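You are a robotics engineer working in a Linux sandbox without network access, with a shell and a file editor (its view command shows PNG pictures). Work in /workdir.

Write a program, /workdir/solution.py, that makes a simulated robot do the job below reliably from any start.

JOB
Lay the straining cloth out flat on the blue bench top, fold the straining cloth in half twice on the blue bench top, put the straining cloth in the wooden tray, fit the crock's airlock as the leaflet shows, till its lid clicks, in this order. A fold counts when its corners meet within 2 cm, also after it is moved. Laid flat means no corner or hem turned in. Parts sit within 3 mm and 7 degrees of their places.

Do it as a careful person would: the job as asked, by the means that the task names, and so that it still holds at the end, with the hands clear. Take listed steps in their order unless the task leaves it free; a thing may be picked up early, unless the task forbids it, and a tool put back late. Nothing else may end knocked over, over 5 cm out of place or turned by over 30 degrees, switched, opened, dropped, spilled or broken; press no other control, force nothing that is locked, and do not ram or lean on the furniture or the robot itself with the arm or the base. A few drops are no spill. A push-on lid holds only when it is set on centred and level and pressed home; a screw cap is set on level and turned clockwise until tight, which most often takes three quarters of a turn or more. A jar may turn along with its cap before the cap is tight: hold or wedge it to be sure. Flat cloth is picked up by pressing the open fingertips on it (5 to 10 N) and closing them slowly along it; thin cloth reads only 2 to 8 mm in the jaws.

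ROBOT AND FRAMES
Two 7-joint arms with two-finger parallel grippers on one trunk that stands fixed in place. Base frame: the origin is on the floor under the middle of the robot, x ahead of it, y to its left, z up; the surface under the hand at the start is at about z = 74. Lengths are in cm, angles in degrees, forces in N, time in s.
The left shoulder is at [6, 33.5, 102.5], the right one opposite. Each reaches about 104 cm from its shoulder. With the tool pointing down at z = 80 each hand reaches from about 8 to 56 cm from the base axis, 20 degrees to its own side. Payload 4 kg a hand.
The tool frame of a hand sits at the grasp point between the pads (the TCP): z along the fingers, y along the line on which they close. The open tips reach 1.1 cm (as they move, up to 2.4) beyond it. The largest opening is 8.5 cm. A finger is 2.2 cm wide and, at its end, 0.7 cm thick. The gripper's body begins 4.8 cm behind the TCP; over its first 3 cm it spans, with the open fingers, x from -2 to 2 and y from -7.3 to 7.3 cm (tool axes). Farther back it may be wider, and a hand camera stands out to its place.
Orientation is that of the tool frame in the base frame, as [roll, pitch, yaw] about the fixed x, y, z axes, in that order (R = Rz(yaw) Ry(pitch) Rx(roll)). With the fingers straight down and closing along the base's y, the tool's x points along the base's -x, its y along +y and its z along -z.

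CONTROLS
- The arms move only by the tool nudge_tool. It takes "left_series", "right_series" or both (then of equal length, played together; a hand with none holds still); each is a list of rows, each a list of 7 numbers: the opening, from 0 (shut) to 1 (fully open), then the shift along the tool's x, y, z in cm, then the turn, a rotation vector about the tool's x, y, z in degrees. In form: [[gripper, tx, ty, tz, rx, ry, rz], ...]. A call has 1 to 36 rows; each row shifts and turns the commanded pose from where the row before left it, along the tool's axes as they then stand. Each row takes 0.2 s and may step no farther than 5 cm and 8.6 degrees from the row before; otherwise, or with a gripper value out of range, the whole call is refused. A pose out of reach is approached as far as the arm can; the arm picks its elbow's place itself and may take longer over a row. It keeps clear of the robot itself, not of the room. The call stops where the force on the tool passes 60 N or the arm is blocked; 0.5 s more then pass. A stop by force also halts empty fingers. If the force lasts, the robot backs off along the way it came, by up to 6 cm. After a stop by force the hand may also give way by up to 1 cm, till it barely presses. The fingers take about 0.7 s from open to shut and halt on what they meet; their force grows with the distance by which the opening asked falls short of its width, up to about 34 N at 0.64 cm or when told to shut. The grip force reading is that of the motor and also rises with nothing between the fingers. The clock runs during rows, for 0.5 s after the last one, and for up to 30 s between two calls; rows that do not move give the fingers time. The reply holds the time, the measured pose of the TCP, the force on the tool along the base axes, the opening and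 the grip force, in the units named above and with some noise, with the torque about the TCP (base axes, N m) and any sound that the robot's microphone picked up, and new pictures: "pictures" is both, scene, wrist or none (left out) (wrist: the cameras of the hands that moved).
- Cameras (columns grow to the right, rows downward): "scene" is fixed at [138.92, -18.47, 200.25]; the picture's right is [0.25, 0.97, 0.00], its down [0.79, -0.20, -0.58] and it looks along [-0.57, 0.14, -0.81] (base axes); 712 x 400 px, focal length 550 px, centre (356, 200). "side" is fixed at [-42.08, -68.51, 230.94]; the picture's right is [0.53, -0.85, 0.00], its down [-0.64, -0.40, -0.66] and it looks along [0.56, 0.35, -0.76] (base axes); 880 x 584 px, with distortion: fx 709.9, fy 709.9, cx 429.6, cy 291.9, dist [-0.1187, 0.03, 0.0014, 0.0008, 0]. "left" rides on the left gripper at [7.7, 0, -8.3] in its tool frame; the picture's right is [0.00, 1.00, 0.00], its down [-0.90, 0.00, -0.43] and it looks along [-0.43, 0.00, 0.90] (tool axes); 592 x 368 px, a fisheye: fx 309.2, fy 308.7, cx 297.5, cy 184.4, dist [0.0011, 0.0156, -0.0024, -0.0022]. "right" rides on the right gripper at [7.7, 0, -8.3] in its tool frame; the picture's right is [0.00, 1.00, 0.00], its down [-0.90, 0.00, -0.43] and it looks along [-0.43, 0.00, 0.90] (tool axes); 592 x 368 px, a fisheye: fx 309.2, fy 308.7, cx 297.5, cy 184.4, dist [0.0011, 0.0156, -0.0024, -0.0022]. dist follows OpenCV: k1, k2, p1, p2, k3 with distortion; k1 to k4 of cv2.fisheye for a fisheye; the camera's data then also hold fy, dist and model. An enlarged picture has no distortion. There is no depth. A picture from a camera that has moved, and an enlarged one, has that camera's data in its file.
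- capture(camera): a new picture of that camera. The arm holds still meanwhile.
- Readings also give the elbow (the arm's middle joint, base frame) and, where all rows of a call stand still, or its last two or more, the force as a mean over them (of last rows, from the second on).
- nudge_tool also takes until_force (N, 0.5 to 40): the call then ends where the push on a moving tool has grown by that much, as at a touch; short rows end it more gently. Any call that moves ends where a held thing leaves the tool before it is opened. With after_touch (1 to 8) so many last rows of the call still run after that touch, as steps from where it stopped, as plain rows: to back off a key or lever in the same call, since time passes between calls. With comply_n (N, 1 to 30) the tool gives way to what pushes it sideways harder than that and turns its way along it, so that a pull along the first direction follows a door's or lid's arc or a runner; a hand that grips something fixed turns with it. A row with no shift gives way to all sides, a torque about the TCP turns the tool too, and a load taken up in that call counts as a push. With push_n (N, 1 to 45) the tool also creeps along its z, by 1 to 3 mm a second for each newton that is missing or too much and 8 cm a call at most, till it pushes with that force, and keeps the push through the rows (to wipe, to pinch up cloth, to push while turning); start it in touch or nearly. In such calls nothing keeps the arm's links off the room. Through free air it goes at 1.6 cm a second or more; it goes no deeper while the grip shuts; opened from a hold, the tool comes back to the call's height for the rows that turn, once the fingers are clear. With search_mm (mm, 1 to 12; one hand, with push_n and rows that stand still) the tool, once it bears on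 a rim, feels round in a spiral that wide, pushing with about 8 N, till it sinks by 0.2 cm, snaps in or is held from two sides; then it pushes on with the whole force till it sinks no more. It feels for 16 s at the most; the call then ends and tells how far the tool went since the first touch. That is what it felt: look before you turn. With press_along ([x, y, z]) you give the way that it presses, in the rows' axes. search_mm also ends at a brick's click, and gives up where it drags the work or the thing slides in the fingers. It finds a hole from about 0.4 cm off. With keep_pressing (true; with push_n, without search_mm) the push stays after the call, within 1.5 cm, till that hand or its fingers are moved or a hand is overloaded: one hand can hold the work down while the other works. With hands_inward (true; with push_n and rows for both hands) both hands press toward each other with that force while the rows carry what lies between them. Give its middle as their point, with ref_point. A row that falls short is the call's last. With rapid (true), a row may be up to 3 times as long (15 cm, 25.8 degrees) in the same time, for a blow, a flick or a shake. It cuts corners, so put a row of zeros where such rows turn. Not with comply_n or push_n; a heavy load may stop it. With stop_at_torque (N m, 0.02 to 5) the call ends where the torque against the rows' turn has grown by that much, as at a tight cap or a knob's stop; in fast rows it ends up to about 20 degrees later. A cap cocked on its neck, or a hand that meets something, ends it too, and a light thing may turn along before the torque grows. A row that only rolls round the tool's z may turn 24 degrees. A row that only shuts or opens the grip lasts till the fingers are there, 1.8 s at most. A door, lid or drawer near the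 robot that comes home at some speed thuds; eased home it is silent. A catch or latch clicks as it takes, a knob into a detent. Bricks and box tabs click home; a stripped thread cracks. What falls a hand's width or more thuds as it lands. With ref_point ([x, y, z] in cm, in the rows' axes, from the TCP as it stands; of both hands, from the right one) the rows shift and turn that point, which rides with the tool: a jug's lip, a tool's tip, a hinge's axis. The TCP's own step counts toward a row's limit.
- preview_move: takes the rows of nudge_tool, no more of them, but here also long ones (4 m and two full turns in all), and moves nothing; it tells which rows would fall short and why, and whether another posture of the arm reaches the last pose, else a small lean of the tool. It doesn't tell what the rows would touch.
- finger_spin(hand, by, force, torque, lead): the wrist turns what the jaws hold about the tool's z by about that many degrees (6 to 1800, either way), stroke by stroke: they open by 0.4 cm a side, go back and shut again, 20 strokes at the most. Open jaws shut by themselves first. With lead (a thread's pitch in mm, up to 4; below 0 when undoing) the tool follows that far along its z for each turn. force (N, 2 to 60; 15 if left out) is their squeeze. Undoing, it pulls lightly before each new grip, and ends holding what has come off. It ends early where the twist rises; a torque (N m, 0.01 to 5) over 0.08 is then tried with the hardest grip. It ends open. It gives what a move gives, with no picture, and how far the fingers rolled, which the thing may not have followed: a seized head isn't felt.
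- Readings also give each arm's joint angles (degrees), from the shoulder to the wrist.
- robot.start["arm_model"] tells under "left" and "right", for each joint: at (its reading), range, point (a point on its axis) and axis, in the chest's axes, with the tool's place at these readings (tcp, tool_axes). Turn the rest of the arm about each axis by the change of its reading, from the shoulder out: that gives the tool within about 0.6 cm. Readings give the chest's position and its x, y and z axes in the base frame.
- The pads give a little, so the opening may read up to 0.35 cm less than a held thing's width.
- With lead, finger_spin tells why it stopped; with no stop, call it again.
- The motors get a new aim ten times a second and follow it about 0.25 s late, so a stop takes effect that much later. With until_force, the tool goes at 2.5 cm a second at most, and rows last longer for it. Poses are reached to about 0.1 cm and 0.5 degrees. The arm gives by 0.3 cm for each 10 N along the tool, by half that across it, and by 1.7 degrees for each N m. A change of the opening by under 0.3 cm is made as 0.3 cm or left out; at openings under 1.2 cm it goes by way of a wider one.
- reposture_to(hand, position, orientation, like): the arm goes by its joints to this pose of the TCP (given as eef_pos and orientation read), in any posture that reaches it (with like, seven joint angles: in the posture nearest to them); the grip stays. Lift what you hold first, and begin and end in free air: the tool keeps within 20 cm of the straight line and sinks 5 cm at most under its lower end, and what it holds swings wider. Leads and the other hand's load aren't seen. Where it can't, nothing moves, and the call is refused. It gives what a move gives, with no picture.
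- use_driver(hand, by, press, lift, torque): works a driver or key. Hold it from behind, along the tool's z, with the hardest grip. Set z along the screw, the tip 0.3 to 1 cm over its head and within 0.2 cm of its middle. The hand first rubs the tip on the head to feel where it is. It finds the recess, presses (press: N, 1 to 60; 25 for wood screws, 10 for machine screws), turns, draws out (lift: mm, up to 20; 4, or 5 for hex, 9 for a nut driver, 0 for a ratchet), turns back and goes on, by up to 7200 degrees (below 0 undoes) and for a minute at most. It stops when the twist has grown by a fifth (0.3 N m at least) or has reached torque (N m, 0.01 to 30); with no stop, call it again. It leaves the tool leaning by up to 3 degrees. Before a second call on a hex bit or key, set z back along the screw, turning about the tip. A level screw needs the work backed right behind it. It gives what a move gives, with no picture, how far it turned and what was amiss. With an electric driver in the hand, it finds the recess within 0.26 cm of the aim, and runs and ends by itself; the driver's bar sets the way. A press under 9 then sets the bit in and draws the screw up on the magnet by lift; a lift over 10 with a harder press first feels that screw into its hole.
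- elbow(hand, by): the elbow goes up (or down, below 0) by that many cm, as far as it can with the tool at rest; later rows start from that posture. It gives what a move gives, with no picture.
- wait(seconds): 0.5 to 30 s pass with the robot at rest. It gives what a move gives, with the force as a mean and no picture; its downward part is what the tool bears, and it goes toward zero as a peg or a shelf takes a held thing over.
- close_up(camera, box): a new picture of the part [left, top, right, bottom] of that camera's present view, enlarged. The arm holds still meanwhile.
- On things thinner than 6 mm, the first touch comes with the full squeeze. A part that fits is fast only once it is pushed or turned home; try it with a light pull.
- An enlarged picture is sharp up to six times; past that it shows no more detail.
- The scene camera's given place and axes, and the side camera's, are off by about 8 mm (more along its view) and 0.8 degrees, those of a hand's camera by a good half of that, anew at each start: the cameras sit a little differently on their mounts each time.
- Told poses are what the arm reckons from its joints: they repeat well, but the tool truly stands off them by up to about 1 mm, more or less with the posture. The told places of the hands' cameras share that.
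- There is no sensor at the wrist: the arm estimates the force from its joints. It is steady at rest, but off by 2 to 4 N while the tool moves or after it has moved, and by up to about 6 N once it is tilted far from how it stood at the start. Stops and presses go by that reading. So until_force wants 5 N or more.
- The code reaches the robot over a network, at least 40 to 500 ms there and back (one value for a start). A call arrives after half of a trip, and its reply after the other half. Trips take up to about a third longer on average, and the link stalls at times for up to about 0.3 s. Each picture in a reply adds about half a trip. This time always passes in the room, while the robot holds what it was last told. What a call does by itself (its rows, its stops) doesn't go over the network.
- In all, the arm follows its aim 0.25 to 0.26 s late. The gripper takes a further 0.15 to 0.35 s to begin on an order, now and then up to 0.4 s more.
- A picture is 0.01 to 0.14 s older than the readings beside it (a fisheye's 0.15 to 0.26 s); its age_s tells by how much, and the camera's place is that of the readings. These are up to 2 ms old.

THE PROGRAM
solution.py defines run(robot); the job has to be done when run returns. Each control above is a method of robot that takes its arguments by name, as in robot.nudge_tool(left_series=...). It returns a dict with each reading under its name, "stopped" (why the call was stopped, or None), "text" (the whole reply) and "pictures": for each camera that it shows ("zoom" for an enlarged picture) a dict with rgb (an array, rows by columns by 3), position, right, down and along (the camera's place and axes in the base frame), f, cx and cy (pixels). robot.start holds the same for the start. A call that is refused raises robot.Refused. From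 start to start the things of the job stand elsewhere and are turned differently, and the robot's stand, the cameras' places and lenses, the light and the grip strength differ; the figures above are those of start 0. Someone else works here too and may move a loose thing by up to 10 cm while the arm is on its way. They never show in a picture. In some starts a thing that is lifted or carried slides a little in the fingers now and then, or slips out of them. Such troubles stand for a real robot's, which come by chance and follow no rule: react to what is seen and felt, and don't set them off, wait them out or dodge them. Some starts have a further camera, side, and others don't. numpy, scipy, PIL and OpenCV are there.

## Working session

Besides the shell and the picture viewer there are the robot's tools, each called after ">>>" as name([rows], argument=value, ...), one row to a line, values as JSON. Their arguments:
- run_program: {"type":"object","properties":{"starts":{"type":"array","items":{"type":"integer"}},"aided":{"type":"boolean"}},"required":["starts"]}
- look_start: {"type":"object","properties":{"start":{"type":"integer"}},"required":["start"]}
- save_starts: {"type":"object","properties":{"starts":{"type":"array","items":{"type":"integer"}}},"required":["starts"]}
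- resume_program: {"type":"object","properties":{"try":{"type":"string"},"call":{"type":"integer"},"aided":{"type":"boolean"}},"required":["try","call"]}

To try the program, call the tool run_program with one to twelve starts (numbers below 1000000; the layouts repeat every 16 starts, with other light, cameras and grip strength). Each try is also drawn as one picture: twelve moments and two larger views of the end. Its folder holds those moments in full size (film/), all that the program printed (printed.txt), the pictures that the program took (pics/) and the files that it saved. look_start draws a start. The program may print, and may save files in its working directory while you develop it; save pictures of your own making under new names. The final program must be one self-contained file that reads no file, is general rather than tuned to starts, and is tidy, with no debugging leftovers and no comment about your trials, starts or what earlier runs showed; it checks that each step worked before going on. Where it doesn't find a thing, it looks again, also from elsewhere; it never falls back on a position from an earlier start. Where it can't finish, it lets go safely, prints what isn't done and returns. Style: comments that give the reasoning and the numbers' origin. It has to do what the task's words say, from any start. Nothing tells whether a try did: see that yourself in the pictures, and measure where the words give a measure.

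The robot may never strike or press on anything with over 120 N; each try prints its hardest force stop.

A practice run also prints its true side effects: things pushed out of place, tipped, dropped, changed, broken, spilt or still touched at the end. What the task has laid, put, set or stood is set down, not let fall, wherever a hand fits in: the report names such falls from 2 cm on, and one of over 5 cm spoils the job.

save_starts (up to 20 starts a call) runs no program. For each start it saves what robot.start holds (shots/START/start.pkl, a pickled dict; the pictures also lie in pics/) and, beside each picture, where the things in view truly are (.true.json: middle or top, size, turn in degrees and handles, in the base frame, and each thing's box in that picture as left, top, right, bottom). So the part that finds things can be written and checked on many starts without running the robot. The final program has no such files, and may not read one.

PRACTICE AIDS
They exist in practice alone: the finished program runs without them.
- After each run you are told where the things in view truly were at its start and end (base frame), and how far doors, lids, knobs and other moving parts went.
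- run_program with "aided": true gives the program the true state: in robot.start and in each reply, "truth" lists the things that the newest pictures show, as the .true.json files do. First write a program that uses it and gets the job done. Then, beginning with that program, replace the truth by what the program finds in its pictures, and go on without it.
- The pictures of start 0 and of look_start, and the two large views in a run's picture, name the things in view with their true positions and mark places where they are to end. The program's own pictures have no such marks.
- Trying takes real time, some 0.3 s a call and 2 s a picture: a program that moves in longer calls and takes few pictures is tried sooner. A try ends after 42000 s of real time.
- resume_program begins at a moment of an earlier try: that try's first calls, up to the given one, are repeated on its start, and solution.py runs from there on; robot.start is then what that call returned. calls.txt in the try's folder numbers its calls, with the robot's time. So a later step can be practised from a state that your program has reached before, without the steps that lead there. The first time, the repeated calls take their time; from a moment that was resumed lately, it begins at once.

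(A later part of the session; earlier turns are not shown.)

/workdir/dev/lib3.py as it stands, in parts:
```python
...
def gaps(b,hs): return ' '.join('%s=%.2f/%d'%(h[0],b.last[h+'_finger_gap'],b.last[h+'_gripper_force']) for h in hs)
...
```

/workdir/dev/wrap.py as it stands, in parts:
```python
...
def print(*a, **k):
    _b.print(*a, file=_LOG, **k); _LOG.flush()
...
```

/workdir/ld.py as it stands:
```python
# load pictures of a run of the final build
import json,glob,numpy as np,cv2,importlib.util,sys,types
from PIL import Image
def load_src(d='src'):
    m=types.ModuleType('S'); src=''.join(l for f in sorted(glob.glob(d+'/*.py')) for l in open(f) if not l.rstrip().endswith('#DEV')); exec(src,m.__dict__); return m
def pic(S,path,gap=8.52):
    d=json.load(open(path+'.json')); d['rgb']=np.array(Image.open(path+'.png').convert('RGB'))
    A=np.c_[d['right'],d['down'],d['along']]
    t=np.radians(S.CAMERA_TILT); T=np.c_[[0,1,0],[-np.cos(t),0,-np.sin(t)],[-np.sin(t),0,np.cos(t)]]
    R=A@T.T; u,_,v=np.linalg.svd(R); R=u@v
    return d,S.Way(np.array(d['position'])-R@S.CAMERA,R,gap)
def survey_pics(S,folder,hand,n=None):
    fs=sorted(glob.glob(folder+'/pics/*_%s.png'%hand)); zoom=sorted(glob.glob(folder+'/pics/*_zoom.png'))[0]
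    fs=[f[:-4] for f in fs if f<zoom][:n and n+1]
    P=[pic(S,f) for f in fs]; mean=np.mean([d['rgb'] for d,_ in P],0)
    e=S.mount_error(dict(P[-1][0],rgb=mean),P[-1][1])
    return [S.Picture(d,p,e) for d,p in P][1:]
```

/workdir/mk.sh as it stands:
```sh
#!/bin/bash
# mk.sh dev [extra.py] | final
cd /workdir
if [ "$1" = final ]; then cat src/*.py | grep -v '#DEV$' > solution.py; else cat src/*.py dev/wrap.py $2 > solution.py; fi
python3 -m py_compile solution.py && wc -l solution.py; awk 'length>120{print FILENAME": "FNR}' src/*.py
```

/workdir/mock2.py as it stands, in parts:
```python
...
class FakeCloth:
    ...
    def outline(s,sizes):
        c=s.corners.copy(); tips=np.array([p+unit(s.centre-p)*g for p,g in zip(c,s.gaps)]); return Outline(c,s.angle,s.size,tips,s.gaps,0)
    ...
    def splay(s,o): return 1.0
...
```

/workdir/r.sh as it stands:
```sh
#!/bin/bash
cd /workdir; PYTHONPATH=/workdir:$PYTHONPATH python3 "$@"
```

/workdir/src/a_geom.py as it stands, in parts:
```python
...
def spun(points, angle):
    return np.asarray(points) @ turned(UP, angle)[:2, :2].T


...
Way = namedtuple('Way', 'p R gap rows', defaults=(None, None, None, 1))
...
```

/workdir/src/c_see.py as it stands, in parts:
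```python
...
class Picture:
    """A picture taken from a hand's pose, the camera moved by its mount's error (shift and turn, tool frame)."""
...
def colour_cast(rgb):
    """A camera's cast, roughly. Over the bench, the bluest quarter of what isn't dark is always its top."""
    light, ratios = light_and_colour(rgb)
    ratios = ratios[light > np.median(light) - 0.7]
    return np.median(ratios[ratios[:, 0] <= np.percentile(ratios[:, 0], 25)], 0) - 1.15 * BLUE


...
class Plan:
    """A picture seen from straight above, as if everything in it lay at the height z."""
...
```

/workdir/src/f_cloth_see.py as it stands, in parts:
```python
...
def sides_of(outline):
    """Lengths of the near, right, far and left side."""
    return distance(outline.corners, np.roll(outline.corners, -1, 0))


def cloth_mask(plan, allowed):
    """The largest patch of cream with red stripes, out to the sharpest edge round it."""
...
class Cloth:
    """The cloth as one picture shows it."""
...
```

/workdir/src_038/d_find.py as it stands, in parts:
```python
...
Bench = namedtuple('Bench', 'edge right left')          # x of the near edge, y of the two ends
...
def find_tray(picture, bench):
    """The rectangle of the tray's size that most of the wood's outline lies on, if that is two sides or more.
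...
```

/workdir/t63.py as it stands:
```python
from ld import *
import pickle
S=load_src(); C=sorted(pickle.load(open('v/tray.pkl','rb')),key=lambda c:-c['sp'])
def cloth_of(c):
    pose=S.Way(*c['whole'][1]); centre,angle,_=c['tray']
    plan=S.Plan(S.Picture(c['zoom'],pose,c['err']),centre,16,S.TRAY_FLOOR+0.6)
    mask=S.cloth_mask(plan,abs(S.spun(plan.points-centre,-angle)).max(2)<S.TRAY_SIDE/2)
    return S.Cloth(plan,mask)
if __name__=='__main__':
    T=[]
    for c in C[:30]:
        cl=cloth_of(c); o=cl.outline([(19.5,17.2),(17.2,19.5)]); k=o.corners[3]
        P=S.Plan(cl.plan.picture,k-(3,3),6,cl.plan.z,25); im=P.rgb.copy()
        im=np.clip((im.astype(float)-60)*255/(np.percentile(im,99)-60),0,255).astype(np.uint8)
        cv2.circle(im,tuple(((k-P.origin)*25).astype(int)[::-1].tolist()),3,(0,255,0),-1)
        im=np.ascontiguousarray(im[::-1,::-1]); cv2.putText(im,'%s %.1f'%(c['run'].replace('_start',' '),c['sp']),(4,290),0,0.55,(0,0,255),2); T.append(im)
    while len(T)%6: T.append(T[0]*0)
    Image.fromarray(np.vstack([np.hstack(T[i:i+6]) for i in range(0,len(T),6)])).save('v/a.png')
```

```bash
cd /workdir && cat src/i_airlock.py src/j_run.py | grep -v '#DEV$'
```

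```text
# ---------------------------------------------------------------------------------------------- the airlock

# In the leaflet's order. Sizes as measured in the pictures: edges are the circles that show (radius, depth under
# the top), and with less support than sure they are something else's. grip is how far under the top the fingertips
# go. A part's foot meets its seat at the height entry. From there it is lowered by sink, has found the hole if it
# goes by engaged, and is pushed until its top is at home. Fingertips that press it are straddle apart.
Part = namedtuple('Part', 'edges sure height grip seat entry sink engaged home push straddle')
NECK = Part([(1.89, 0), (1.465, 0)], 0.6, *[None] * 6, NECK_TOP, 0, None)
RING = Part([(2.8, 0), (2.1, 0), (2.8, 1.0)], 0.56, 1.1, 1.0, NECK, NECK_TOP, 2.3, 1.6, 87.9, 0, None)
BUNG = Part([(1.8, 0), (0.51, 0.08), (1.8, 1.2)], 0.7, 2.8, 1.25, NECK, NECK_TOP, 1.7, 0.3, 90.4, 30, 1.6)
CUP = Part([(1.69, 0), (1.39, 0), (1.69, 4.2)], 0.58, 6.4, 3.0, BUNG, 90.4, 2.3, 1.2, 94.6, 28, 2.4)
FLOAT = Part([(0.945, 0), (0.945, 4.0)], 0.62, 4.0, 1.2, CUP, 95.2, 2.9, 2.0, 95.6, 0, None)
LID = Part([(2.09, 0), (2.09, 2.2)], 0.6, 2.2, 1.8, CUP, 94.6, 0.75, 0.2, 96.2, 40, 0)
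PARTS = {'ring': RING, 'bung': BUNG, 'cup': CUP, 'float': FLOAT, 'lid': LID}

WAISTS = {'bung': (1.2, 1.45), 'cup': (4.2, 0.55)}      # how far under the top they narrow, and to what radius
UNDERSIDES = {'bung': (1.3, 1.4, 1.5), 'float': (0.6, 0.68), 'lid': (1.65, 1.72, 1.8)}      # radii that show there

AZIMUTHS = range(-105, 106, 15)         # what the last joint allows all over the bench
BOUNCE = 16                             # how far a part may bounce and roll if it falls from the crock's height

# A part in the left hand: the middle of its top and its axis in the tool frame, and the tool's axes for fitting it.
Hold = namedtuple('Hold', 'top axis R')


def slanting(hold):
    """Whether the fingers lean by over 45 degrees. The camera then sees the seat so flat that it errs by 2 mm."""
    return hold.R[2, 2] > -0.7


def width_of(part):
    return 2 * part.edges[0][0]


def gripping(part, top, R):
    """The waypoint that has an upright part in the middle of the pads, 1.3 cm behind their tips."""
    way = above(top[:2] + 1.3 * R[:2, 2], top[2] - part.grip - TOP, R, width_of(part))
    return way._replace(gap=width_of(part) + 1.6)


def lying(plan, name):
    """The middle of a part on its side and the way from its foot to its top, by matching its shadow picture.

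    Of the float and the lid, which end is which doesn't show.
    """
    part, own = PARTS[name], coloured_like(plan, name)
    if part is CUP:
        own &= ~coloured_like(plan, 'float')
    wide, narrow = WAISTS.get(name, (part.height, 0))
    size = 5 * plan.density
    offsets, best = np.stack(np.mgrid[-size:size + 1, -size:size + 1], -1) / plan.density, None
    for angle in range(0, 360, 4):
        along, aside = np.moveaxis(spun(offsets, -angle), -1, 0)
        radius = np.where(along > part.height / 2 - wide, width_of(part) / 2, narrow)
        shape = (abs(along) < part.height / 2) & (abs(aside) < radius)
        score = cv2.filter2D(own * np.float32(2) - 1, -1, np.float32(shape / shape.sum()),
                             borderType=cv2.BORDER_CONSTANT)
        if best is None or score.max() > best[0]:
            best = (score.max(), plan.points.reshape(-1, 2)[score.argmax()], heading(angle))
    return (np.r_[best[1], plan.z], np.r_[best[2], 0]) if best[0] > 0.5 else None


def upside_down(picture, centre, name):
    """Whether the circle shows that only the part's underside has."""
    support = max((find_round(picture, centre, [(radius, 0)], 0.15).support for radius in UNDERSIDES.get(name, [])),
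                  default=0)
    return support > 0.55


class Airlock:
    """The left hand fits the parts one by one, looking at part and seat in the same picture pose."""

    def __init__(self, site):
        self.site, self.arms, self.eyes = site, site.arms, site.eyes
        self.fitted, self.taken_from, self.picture, self.last_top = [], None, None, None

    def go(self, ways, step=4.8, within=0.6):
        self.arms.go({'left': ways}, step, within)

    def play(self, ways, step=4.8, **options):
        return self.arms.play({'left': ways}, step, **options)

    def over(self, way, z):
        """The waypoint straight over this one, leaning away from the shoulder if arm or wrist need it."""
        tip = np.r_[(way.p + TIP * way.R[:, 2])[:2], z]
        R, axis = within_reach('left', tip, way.R), np.cross(tip - shoulder('left'), UP)
        return min((tip_at(tip, turned(axis, lean) @ R, way.gap) for lean in (0, 10, 20, 30)),
                   key=lambda each: cramp('left', each) + 3 * strain('left', each))

    def locate(self, guess, edges, reach, rise=0.0, trust=0.3, **how):
        """A round top near guess. Its height is taken as guessed, unless its size says it is off by over trust."""
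        self.picture = self.eyes.enlarged('left', guess, edges[0][0] + reach + 0.6 * (edges[-1][1] + rise) + 0.5)
        circle = find_round(self.picture, guess, edges, reach, **how)
        if rise:
            free = find_round(self.picture, guess, edges, reach, rise, **how)
            if abs(free.centre[2] - guess[2]) > trust and free.support > circle.support + 0.05:
                circle = free
        return circle

    def others(self, name):
        """Posts round all things but this one, and round the airlock as high as it gets."""
        things = self.site.things
        return posts_of({other: xy for other, xy in things.items() if other != name}) + [
            (*things['crock'], 2.1, LID.home)]

    def awkwardness(self, way, name):
        """Rises where the arm is strained or the hand comes within 1.5 cm of a thing, the wall or the leaflet."""
        bench, (centres, radii) = self.site.bench, hand_balls(way)
        x, y, z = centres.T
        room = (np.minimum(bench.left + 2 - y, bench.edge + LEAFLET - x + (z - TOP) / 2) - radii).min()
        if way.p[2] < NECK_TOP:
            beside = [(*self.site.tray.centre, 0.7 * TRAY_SIDE, TRAY_TOP), (*self.arms.p['right'][:2], 12, 140)]
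            room = min(room, clearance(way, self.others(name) + beside))
        return 3 * strain('left', way) + 0.15 * cramp('left', way) + 2 * max(0, 1.5 - room)

    def exposure(self, xy):
        """Rises where a part that slips could go over the bench's edge."""
        return 0.2 * max(0, self.site.bench.edge + BOUNCE - xy[0])

    def fitting_hold(self, name, lean):
        """Cost and hold of the best way to come at the crock with the fingers leaning so."""
        part, options = PARTS[name], []
        top = np.r_[self.site.things['crock'], part.entry + part.height + 2]
        for azimuth in AZIMUTHS:
            way = gripping(part, top, downward(azimuth, lean))
            hold = Hold(way.R.T @ (top - way.p), way.R.T @ UP, way.R)
            cost = self.awkwardness(way, name) + self.awkwardness(self.looking(part, hold), name)
            options.append((cost + 0.004 * abs(azimuth), hold))
        return min(options, key=lambda option: option[0])

    def come_over(self, way):
        here = Way(self.arms.p['left'], self.arms.R['left'])
        self.go([self.arms.raised('left', 84), self.over(here, 99) if here.p[2] < 101 else None, self.over(way, 99)])
        self.arms.lift_elbow('left', 40)
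        self.go([way._replace(p=way.p + 9 * UP), Way()])

    def low_way(self, name, way):
        """Cost and waypoints of carrying a part straight to over way, just high enough for the things between."""
        arms = self.arms
        turns = np.linspace(arms.turn['left'], swing_and_roll('left', way.R), 12)
        path = [Way(p, from_swing_and_roll('left', turn), width_of(PARTS[name]))
                for p, turn in zip(np.linspace(arms.p['left'], way.p, 12), turns)]
        tips = [(each.p + TIP * each.R[:, 2])[:2] for each in path]
        # A part reaches 4.5 cm from the fingertips at most. Higher than 12 cm, the way over the crock is as good.
        tallest = max((top for *xy, radius, top in self.others(name) if distance(tips, xy).min() < radius + 4.5),
                      default=TOP)
        cost, rise = min(((max(self.awkwardness(each._replace(p=each.p + rise * UP), name) for each in path)
                           + 0.05 * rise, rise) for rise in np.arange(tallest - TOP + 3, 12, 3)), default=(99, 0))
        return cost, [arms.shifted('left', rise * UP), Way(way.p + rise * UP, way.R)]

    def reach_standing(self, name):
        """Come over a part and look. Returns the grip's waypoint and the hold, if the part stands on one end."""
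        part, options = PARTS[name], []
        top = np.r_[self.site.things[name], TOP + part.height]
        for lean in range(0, 41, 5):
            cost, fitting = self.fitting_hold(name, lean)
            for azimuth in AZIMUTHS:
                way = gripping(part, top, downward(azimuth, lean))
                options.append((cost + self.awkwardness(way, name) + 3 * strain('left', way._replace(p=way.p + 9 * UP))
                                + 0.03 * abs(lean - 10) + 0.003 * angle_between(way.R, fitting.R), way, fitting.R))
        _, way, fitting = min(options, key=lambda option: option[0])
        self.come_over(way)
        circle = self.locate(top, part.edges, 1.6)
        if circle.support < part.sure:
            return None
        way = gripping(part, circle.centre, way.R)
        return way, Hold(way.R.T @ (circle.centre - way.p), way.R.T @ UP, fitting)

    def find_lying(self, name):
        middle = np.r_[self.site.things[name], TOP + width_of(PARTS[name]) / 2]
        self.eyes.aim({'left': self.eyes.viewpoint('left', np.r_[middle[:2] - (2, 0), 104])})
        found = lying(Plan(self.eyes.enlarged('left', middle, 8), middle, 8, middle[2]), name)
        if found is None:
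            raise Trouble('the %s is not where it was seen' % name)
        return found

    def lying_cup_grip(self, middle, axis):
        """Fingers that lean toward a lying cup's stem can stand it up over the crock. Returns cost, grip and hold."""
        top, options = middle + axis * CUP.height / 2, []
        for lean in range(20, 51, 5):
            cost, fitting = self.fitting_hold('cup', 90 - lean)
            R = downward(angle_of(axis), -lean)
            way = Way(top - 1.8 * axis - 0.1 * UP - 1.6 * R[:, 2], R, width_of(CUP) + 1.6)
            cost += self.awkwardness(way, 'cup') + 0.02 * abs(lean - 40) + max(0, abs(angle_of(axis)) - 105)
            options.append((cost, way, Hold(R.T @ (top - way.p), R.T @ axis, fitting.R)))
        return min(options, key=lambda option: option[0])

    def easy_place(self, name, lean, azimuths=AZIMUTHS):
        """The free spot, and the azimuth, at which the hand is most at ease with the fingers leaning so."""
        (edge, _, left), posts = self.site.bench, self.others(name)
        spots = [xy for xy in grid(15, 5) + (edge + 22, left - 48)
                 if min(distance(xy, post[:2]) - post[2] for post in posts) > 5.5]
        return min(((xy, azimuth) for xy in spots for azimuth in azimuths),
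                   key=lambda place: self.exposure(place[0]) + 0.005 * abs(place[1]) + sum(
                       self.awkwardness(above(place[0], 0.3, downward(place[1], each), 5), name) for each in (0, lean)))

    def shift_part(self, name, middle, axis, R0, xy, R1):
        """Take a part across its body with the tool's axes R0, set it down at xy with R1. Returns middle and axis."""
        part, new_axis = PARTS[name], R1 @ R0.T @ axis
        new_middle = np.r_[xy, TOP + (part.height if abs(new_axis[2]) > 0.5 else width_of(part)) / 2]
        ends = ((middle, R0), (new_middle, R1))
        # The fingertips go as far past the middle as the bench lets them, before and after.
        beyond = min(1, *((place[2] - TOP - 0.25 - FINGER_HALF * abs(R[2, 0])) / -R[2, 2] for place, R in ends))
        take, put = (Way(place + (beyond - tip_length(width_of(part))) * R[:, 2], R, width_of(part) + 1.6)
                     for place, R in ends)
        self.come_over(take)
        self.grip(name, take)
        cost, ways = self.low_way(name, put)
        if cost < 1.5 + max(self.awkwardness(way, name) for way in (take, put)):
            self.go(ways, 3.5)
        else:
            self.come_over(put._replace(gap=None))
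        self.go([Way(put.p + 0.7 * UP)], 2.5, 0.3)
        self.play([Way(put.p - 0.1 * UP)], 0.25, until_force=6)
        self.taken_from = None
        self.play([Way(gap=put.gap), Way(), self.arms.shifted('left', 4 * UP)], 1.5)
        self.site.things[name] = xy
        return new_middle, new_axis

    def put_right(self, name, middle, axis):
        """Take a fallen part from above to where there is room, and there turn it up by a quarter.

        The cup stands badly on its stem, so it is only laid ready for the fingers. Returns the new axis.
        """
        firsts = AZIMUTHS if axis[2] < -0.5 else [a for a in (angle_of(axis), angle_of(-axis)) if abs(a) <= 105]
        first, lean = min(((first, lean) for first in firsts for lean in (0, -15, 15, 30)), key=lambda how: (
            self.awkwardness(above(middle[:2], 0.3, downward(*how), 5), name) + 0.02 * abs(how[1])))
        leans = (-40, 50) if heading(first) @ axis[:2] > 0 else (50, -40)       # toward the foot, in both cases
        if name == 'cup' and leans[0] > 0:
            xy, azimuth = self.easy_place(name, 0, (-105, 105))
        else:
            xy, azimuth = self.easy_place(name, leans[0])
        middle, axis = self.shift_part(name, middle, axis, downward(first, lean), xy, downward(azimuth, lean))
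        if name != 'cup':
            if abs(axis[2]) < 0.5:                      # it may have rolled
                middle, seen = self.find_lying(name)
                axis = seen * np.sign(seen @ axis)
                azimuth += wrap(angle_of(axis) - azimuth, 180)
            xy, second = self.easy_place(name, leans[1])
            axis = self.shift_part(name, middle, axis, downward(azimuth, leans[0]), xy, downward(second, leans[1]))[1]
        self.arms.rest(['left'])
        return axis

    def reach(self, name, may_have_fallen):
        """Returns the grip's waypoint and the hold. A part that has fallen over is first put right."""
        laid = UP
        for _ in range(6 if name in self.site.things else 0):
            found = laid[2] > 0.5 and self.reach_standing(name)
            if found:
                middle, axis = found[0].p + found[0].R @ found[1].top, -UP
                if not (may_have_fallen and upside_down(self.picture, middle, name)):
                    return found
                middle[2] -= PARTS[name].height / 2
            else:
                middle, axis = self.find_lying(name)
                if name == 'cup':
                    cost, way, hold = self.lying_cup_grip(middle, axis)
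                    if cost < 4:
                        self.come_over(way)
                        return way, hold
                elif axis @ laid < -0.5:
                    axis = -axis
            laid, may_have_fallen = self.put_right(name, middle, axis), True
        raise Trouble('the %s is not to be had' % name)

    def holds(self, part):
        """The pads and the rubber give, so a grip reads up to 0.45 cm under the part's width."""
        return -0.6 < self.arms.gap('left') - width_of(part) < 0.3 and self.arms.opening['left'] < width_of(part)

    def grip(self, name, way):
        part = PARTS[name]
        self.go([way._replace(p=way.p + (part.grip + 1) * UP)], 2.5, 0.3)
        if not self.play([way], 0.5, until_force=12):
            self.play([Way(gap=width_of(part) + 0.5), Way(gap=width_of(part) - 0.8), Way(rows=2)])
        if not self.holds(part):
            raise Trouble('the fingers missed the %s' % name)
        self.taken_from = way

    def pick(self, name, may_have_fallen):
        way, hold = self.reach(name, may_have_fallen)
        self.grip(name, way)
        shift = way.R.T @ (way.p - self.arms.pose('left').p)
        return hold._replace(top=(hold.top + shift) * (1, 0, 1))    # the jaws centre it

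    def looking(self, part, hold):
        """The pose with the part 2.5 cm higher than its seat and so far back that it doesn't hide it."""
        camera, top = hold.R @ CAMERA, hold.R @ hold.top
        ahead = unit(np.cross(UP, hold.R[:, 1]))
        rim = top + ahead * width_of(part) / 2 - camera
        shadow = (rim * (1 + (part.height + 2.5) / -rim[2]) + camera - top) @ ahead
        back = max(5, shadow + 2.5)
        return Way(np.r_[self.site.things['crock'], part.entry + part.height + 2.5] - ahead * back - top, hold.R)

    def lift(self, name, look):
        """Up beside the crock's top. From near the bench's edge the part goes inward first, if the way is free."""
        arms = self.arms
        xy, here = arms.tip('left')[:2], Way(arms.p['left'], arms.R['left'])
        options = [(self.exposure(xy) + self.awkwardness(here, name), [Way(here.p + 3 * UP, here.R)])]
        for aside in (-8, -4, 0, 4, 8) if self.exposure(xy) else ():
            inward = np.array([self.site.bench.edge + BOUNCE - xy[0], aside, 0])
            cost, ways = self.low_way(name, here._replace(p=here.p + inward))
            options.append((cost + 0.03 * np.linalg.norm(inward), ways))
        ways = min(options, key=lambda option: option[0])[1]
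        self.go(ways + [self.over(ways[-1], look.p[2] - 1), look._replace(p=look.p + 1.5 * UP)], 3.5)
        arms.lift_elbow('left', 40)

    def sight(self, name, hold):
        """Returns the hold as the camera sees it, and the middle of the seat."""
        part = PARTS[name]
        for _ in range(2):
            self.go([self.looking(part, hold), Way()], 3.5, 0.4)
            if not self.holds(part):
                raise Trouble('the %s slipped out' % name)
            p, R = self.arms.pose('left')[:2]
            edges = np.array(part.edges) * (0.97 if part is BUNG else 1, 1)         # rubber shrinks in the grip
            held = self.locate(p + R @ hold.top, edges, 0.8, 1.2, 0.1 if slanting(hold) else 0.3,
                               axis=R @ hold.axis, tilt=9 * (part is CUP), squeezed=R[:, 1] * (part is BUNG))
            if held.support > part.sure - 0.13:         # the fingers hide some of it
                tilted = held.axis @ R @ hold.axis < math.cos(math.radians(1.5))    # less is the picture's noise
                hold = hold._replace(top=R.T @ (held.centre - p), axis=R.T @ held.axis if tilted else hold.axis)
            seat = self.locate(np.r_[self.site.things['crock'], part.seat.home], part.seat.edges, 1.5)
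            if seat.support > part.seat.sure - 0.13 * slanting(hold):       # and then the part hides some of that
                unmoved = slanting(hold) and distance(seat.centre[:2], self.last_top) < 0.6
                self.site.things['crock'] = self.last_top if unmoved else seat.centre[:2]
                return hold, self.site.things['crock']
            self.site.see_things(self.fitted + [name], None)
        raise Trouble('the seat of the %s is not to be seen' % name)

    def insert(self, name, hold):
        """Lower the part until it touches. If that is on the rim, look again and try a little to the side."""
        part, arms = PARTS[name], self.arms
        for aside in ((0, 0), (0, 0), (0.15, 0), (-0.15, 0), (0, 0.15), (0, -0.15)):
            hold, seat = self.sight(name, hold)
            R = Rot.align_vectors([UP], [hold.R @ hold.axis])[0].as_matrix() @ hold.R
            foot = hold.top - part.height * hold.axis

            def foot_now():
                p, axes = arms.pose('left')[:2]
                return p + axes @ foot

            self.go([Way(np.r_[seat, part.entry + z] - R @ foot, R) for z in (2.5, 0.7)] + [Way()], 2, 0.3)
            error = np.r_[seat + aside, part.entry + 0.7] - foot_now()      # the arm's own, about 1 mm
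            self.play([arms.shifted('left', error - UP * z) for z in (0, 0.7 + part.sink)], 0.25, until_force=6)
            if not self.holds(part):
                raise Trouble('the %s slipped out' % name)
            if part.entry - foot_now()[2] > part.engaged:
                return hold
            self.play([Way(np.r_[arms.p['left'][:2], self.looking(part, hold).p[2]])], 1.5)
        raise Trouble('the %s does not go in' % name)

    def push(self, force):
        """Push straight down and ease off. Returns whether something clicked."""
        self.play([Way(rows=10)], push_n=force, press_along=(-self.arms.R['left'][2]).tolist())
        heard = any(sound in self.arms.last['text'] for sound in ('snap', 'click'))
        self.play([Way(self.arms.pose('left').p)])
        return heard

    def seat_home(self, name, hold):
        """Push the part home, let go and look. What still stands proud is pressed with the fingertips."""
        part, arms = PARTS[name], self.arms
        clicked = part.push and self.push(part.push)
        self.taken_from = None
        self.play([Way(gap=width_of(part) + 1.3), Way(), arms.shifted('left', 2 * UP - 2 * arms.R['left'][:, 2])], 1.5)
        if slanting(hold):
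            hold = self.fitting_hold(name, 10)[1]
        # The bung slides up between the pads, and if it stands 2 mm proud the lid won't go on.
        unsure = part is BUNG or part is LID and not clicked
        for attempt in range(3):
            look = self.looking(part, hold)
            self.go([arms.raised('left', look.p[2] + 1), look._replace(gap=width_of(part) + 2), Way()], 3)
            xy = self.site.things['crock']
            top = self.locate(np.r_[xy, part.home], [edge for edge in part.edges if edge[1] < 3], 0.8, 1.5)
            if top.support < part.sure:
                raise Trouble('the %s is not on the crock' % name)
            self.last_top = top.centre[:2]
            if top.centre[2] < part.home + 0.3 and (attempt or not unsure):
                return
            if part.push:
                R = within_reach('left', top.centre, downward(angle_of(np.cross(UP, hold.R[:, 1])), 10))
                self.go([touching(top.centre[:2], top.centre[2] - TOP + z, R, part.straddle) for z in (5, 1.2)], 3, 0.3)
                self.push(40)
                self.play([arms.shifted('left', 4 * UP)])
        raise Trouble('the %s is not home' % name)

    def put_back(self, part):
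        """Set a part that is still in the hand down where it was, and open."""
        arms, way = self.arms, self.taken_from
        if way and self.holds(part):
            self.play([arms.raised('left', 106), self.over(way, 102)._replace(gap=None), Way(way.p + 2 * UP, way.R)], 3)
            self.play([Way(way.p)], 0.5, until_force=8)
        self.taken_from = None
        self.play([Way(gap=width_of(part) + 1.6), Way(), arms.shifted('left', 5 * UP)], 2)

    def fit(self, name):
        part, arms = PARTS[name], self.arms
        for attempt in range(6):
            try:
                if arms.flipped('left'):
                    self.play([arms.raised('left', 108)])       # well over the airlock, as the hand may sink
                    arms.rest(['left'])
                if attempt or not self.fitted:
                    self.site.see_things(self.fitted)
                hold = self.pick(name, attempt > 0)
                self.lift(name, self.looking(part, hold))
                self.seat_home(name, self.insert(name, hold))
                self.fitted.append(name)
                self.site.things.pop(name, None)
                return
            except Trouble as trouble:
                print('Fitting the airlock:', trouble)
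                self.put_back(part)
        raise Trouble('the %s could not be fitted' % name)


# -------------------------------------------------------------------------------------------------- the job

CLOTH_STEPS = ['lay the cloth flat', 'fold it twice', 'put it in the tray']
AIRLOCK_STEPS = {name: 'fit the ' + name for name in PARTS}


def put_cloth_away(site, to_do):
    """The tray stands where the cloth has to be spread, so it waits in the back corner and is then put back."""
    home, work = site.tray, ClothWork(site)
    corner = (site.bench.edge + 55, site.bench.right + 12.8)
    try:
        while site.arms.last['time'] < PATIENCE:
            try:
                to_do.update(CLOTH_STEPS)
                site.move_tray(corner, 0, site.heap.rim)
                flat = work.lay_flat()
                to_do.discard(CLOTH_STEPS[0])
                packet = work.fold_twice(flat)
                to_do.discard(CLOTH_STEPS[1])
                work.put_in_tray(packet)
                to_do.discard(CLOTH_STEPS[2])
                return
            except Trouble as trouble:
                print('Trouble with the cloth after %d s: %s.' % (site.arms.last['time'], trouble))
                work.lay_down()
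        raise Trouble('no go at the cloth succeeded')
    finally:
        site.move_tray(home.centre, home.angle)


def run(robot):
    site, steps = Site(robot), CLOTH_STEPS + list(AIRLOCK_STEPS.values())
    to_do = set(steps)
    try:
        site.survey()
        put_cloth_away(site, to_do)
        site.arms.rest()
        site.arms.make_room(site.bench.right + 12)
        airlock = Airlock(site)
        for name, step in AIRLOCK_STEPS.items():
            airlock.fit(name)
            to_do.discard(step)
        print('Done.')
    except (Trouble, robot.Refused) as trouble:
        print('Stopped: %s. Not done: %s.' % (trouble, ', '.join(step for step in steps if step in to_do)))
    site.arms.play({hand: [site.arms.raised(hand, 104), Arms.REST[hand]] for hand in HANDS})
```

```bash
cd /workdir && cat > t71.py <<'E'
from t63 import *
for c in C:
    d='runs/'+c['run']; fs=sorted(glob.glob(d+'/pics/*_right.png'))[:3]; res=[]
    for g in (None,(1,1,1),(1.08,1,0.92),(0.92,1,1.08)):
        G=lambda a:np.clip(a*np.array(g or 1),0,255).astype(np.uint8)
        cast=S.colour_cast(G(np.hstack([np.array(Image.open(f).convert('RGB')) for f in fs]))) if g else np.zeros(2)
        pose=S.Way(*c['whole'][1]); centre,angle,_=c['tray']
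        t=S.find_tray(S.Picture(dict(c['whole'][0],rgb=G(c['whole'][0]['rgb'])),pose,c['err'],cast),S.Bench(20,-200,100))
        plan=S.Plan(S.Picture(dict(c['zoom'],rgb=G(c['zoom']['rgb'])),pose,c['err'],cast),centre,16,S.TRAY_FLOOR+0.6)
        mask=S.cloth_mask(plan,abs(S.spun(plan.points-centre,-angle)).max(2)<S.TRAY_SIDE/2)
        cl=S.Cloth(plan,mask); o=cl.outline([(19.5,17.2),(17.2,19.5)])
        res.append('%.2f/%.2f/%.2f%s'%(cl.splay(o),max(o.spill,*(S.sides_of(o)-np.tile(o.size[::-1],2))),o.gaps.max(),'' if t else ' NOTRAY'))
    print(c['run'],'true %.2f'%c['sp'],*res,sep='   ')
E
OMP_NUM_THREADS=2 timeout 280 ./r.sh t71.py
```

```text
032_start212   true 2.45   1.89/0.54/0.88   1.89/0.54/0.88   1.89/0.53/0.87   1.89/0.52/0.87
038_start400   true 2.33   2.02/0.38/1.10   2.02/0.38/1.11   2.01/0.42/1.13   2.01/0.42/0.91
032_start210   true 1.67   2.10/0.27/0.66   1.71/0.30/0.65   1.91/0.30/0.66   1.91/0.30/0.65
037_start308   true 1.60   1.14/0.41/0.46   1.14/0.41/0.45   1.14/0.41/0.44   1.14/0.41/0.44
032_start215   true 1.60   1.25/0.52/0.68   1.11/0.53/0.69   1.11/0.52/0.68   1.11/0.53/0.69
032_start221   true 1.45   0.07/0.45/0.41   0.11/0.32/0.38   0.11/0.32/0.40   0.11/0.32/0.37
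032_start218   true 1.35   1.15/0.65/1.50   1.15/0.67/1.49   1.15/0.66/1.50   1.15/0.67/1.49
038_start401   true 1.30   0.99/0.29/0.31   0.85/0.28/0.29   0.85/0.28/0.36   0.85/0.28/0.35
032_start222   true 1.25   0.36/0.25/0.15   0.29/0.24/0.15   0.36/0.16/0.20   0.30/0.24/0.20
032_start223   true 1.25   0.30/0.61/1.36   0.58/0.69/1.36   0.58/0.69/1.36   0.58/0.61/1.35
037_start327   true 1.22   0.85/0.39/1.54   0.85/0.39/1.54   0.85/0.39/1.53   0.85/0.39/1.53
038_start409   true 1.16   0.53/0.65/0.59   0.53/0.65/0.61   0.51/0.63/0.57   0.53/0.65/0.60
037_start306   true 1.16   0.39/0.40/0.18   0.39/0.40/0.16   0.41/0.40/0.16   0.39/0.40/0.16
032_start208   true 1.14   0.62/0.21/0.20   0.61/0.20/0.20   0.69/0.28/0.19   0.61/0.20/0.20
037_start314   true 1.14   0.45/0.34/0.25   0.35/0.36/0.22   0.35/0.36/0.22   0.35/0.36/0.22
037_start304   true 1.12   1.08/0.49/0.31   1.00/0.50/0.31   1.00/0.50/0.31   1.00/0.50/0.31
038_start408   true 1.10   0.83/0.32/0.19   0.68/0.29/0.20   0.69/0.28/0.20   0.68/0.29/0.20
038_start407   true 1.08   0.58/0.29/0.29   0.58/0.29/0.29   0.58/0.29/0.29   0.58/0.30/0.28
037_start315   true 1.00   0.22/0.38/0.54   0.08/0.42/0.59   0.02/0.36/0.56   0.08/0.41/0.58
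032_start217   true 1.00   0.27/0.28/0.21   0.27/0.27/0.19   0.10/0.28/0.20   0.27/0.27/0.19
038_start404   true 0.99   0.10/0.26/0.23   0.10/0.26/0.24   0.09/0.26/0.24   0.09/0.26/0.24
038_start403   true 0.94   0.42/0.56/0.48   0.20/0.49/0.48   0.42/0.55/0.47   0.42/0.56/0.48
038_start411   true 0.91   0.49/0.26/0.71   0.51/0.28/0.71   0.50/0.28/0.70   0.47/0.21/0.71
032_start209   true 0.90   1.10/0.39/0.98   1.10/0.39/0.98   1.10/0.37/1.00   1.10/0.36/0.98
038_start405   true 0.90   0.21/0.66/0.18   0.22/0.66/0.25   0.23/0.66/0.24   0.22/0.66/0.25
037_start316   true 0.88   0.16/0.21/0.20   0.16/0.22/0.20   0.16/0.33/0.23   0.16/0.22/0.20
032_start214   true 0.86   0.28/0.55/0.20   0.28/0.56/0.19   0.24/0.56/0.19   0.28/0.56/0.19
032_start216   true 0.80   0.14/0.40/0.22   0.14/0.48/0.25   0.05/0.48/0.25   0.14/0.41/0.24
038_start402   true 0.79   0.17/0.47/0.39   0.17/0.47/0.41   0.16/0.48/0.41   0.17/0.47/0.40
038_start406   true 0.71   0.28/0.26/0.15   0.28/0.25/0.15   0.28/0.25/0.15   0.28/0.25/0.14
037_start322   true 0.64   0.42/0.40/0.26   0.31/0.26/0.18   0.27/0.27/0.19   0.31/0.26/0.18
037_start307   true 0.52   0.14/0.32/0.20   0.14/0.32/0.19   0.14/0.32/0.19   0.14/0.32/0.19
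037_start317   true 0.49   0.59/0.46/0.20   0.59/0.42/0.21   0.69/0.43/0.21   0.69/0.42/0.21
```

```bash
cd /workdir && ./mk.sh final && python3 names.py | grep -v "unused local"; grep -n "DEV\|peek(\|note(\|truth\|open(" solution.py | head; grep -n "print(" solution.py; rm -rf src_039; cp -r src src_039; cp solution.py solution_039.py; md5sum solution.py; python3 -c "import solution; print(solution.run)"
```

```text
2163 solution.py
unused globals ['run']
1410:            print('The fingers missed a corner.')
1618:                print('Laying the cloth flat:', trouble)
2113:                print('Fitting the airlock:', trouble)
2141:                print('Trouble with the cloth after %d s: %s.' % (site.arms.last['time'], trouble))
2160:        print('Done.')
2162:        print('Stopped: %s. Not done: %s.' % (trouble, ', '.join(step for step in steps if step in to_do)))
70c1632c507e575c83afe207ff06895a  solution.py
<function run at 0x7f72adb7b1a0>
```

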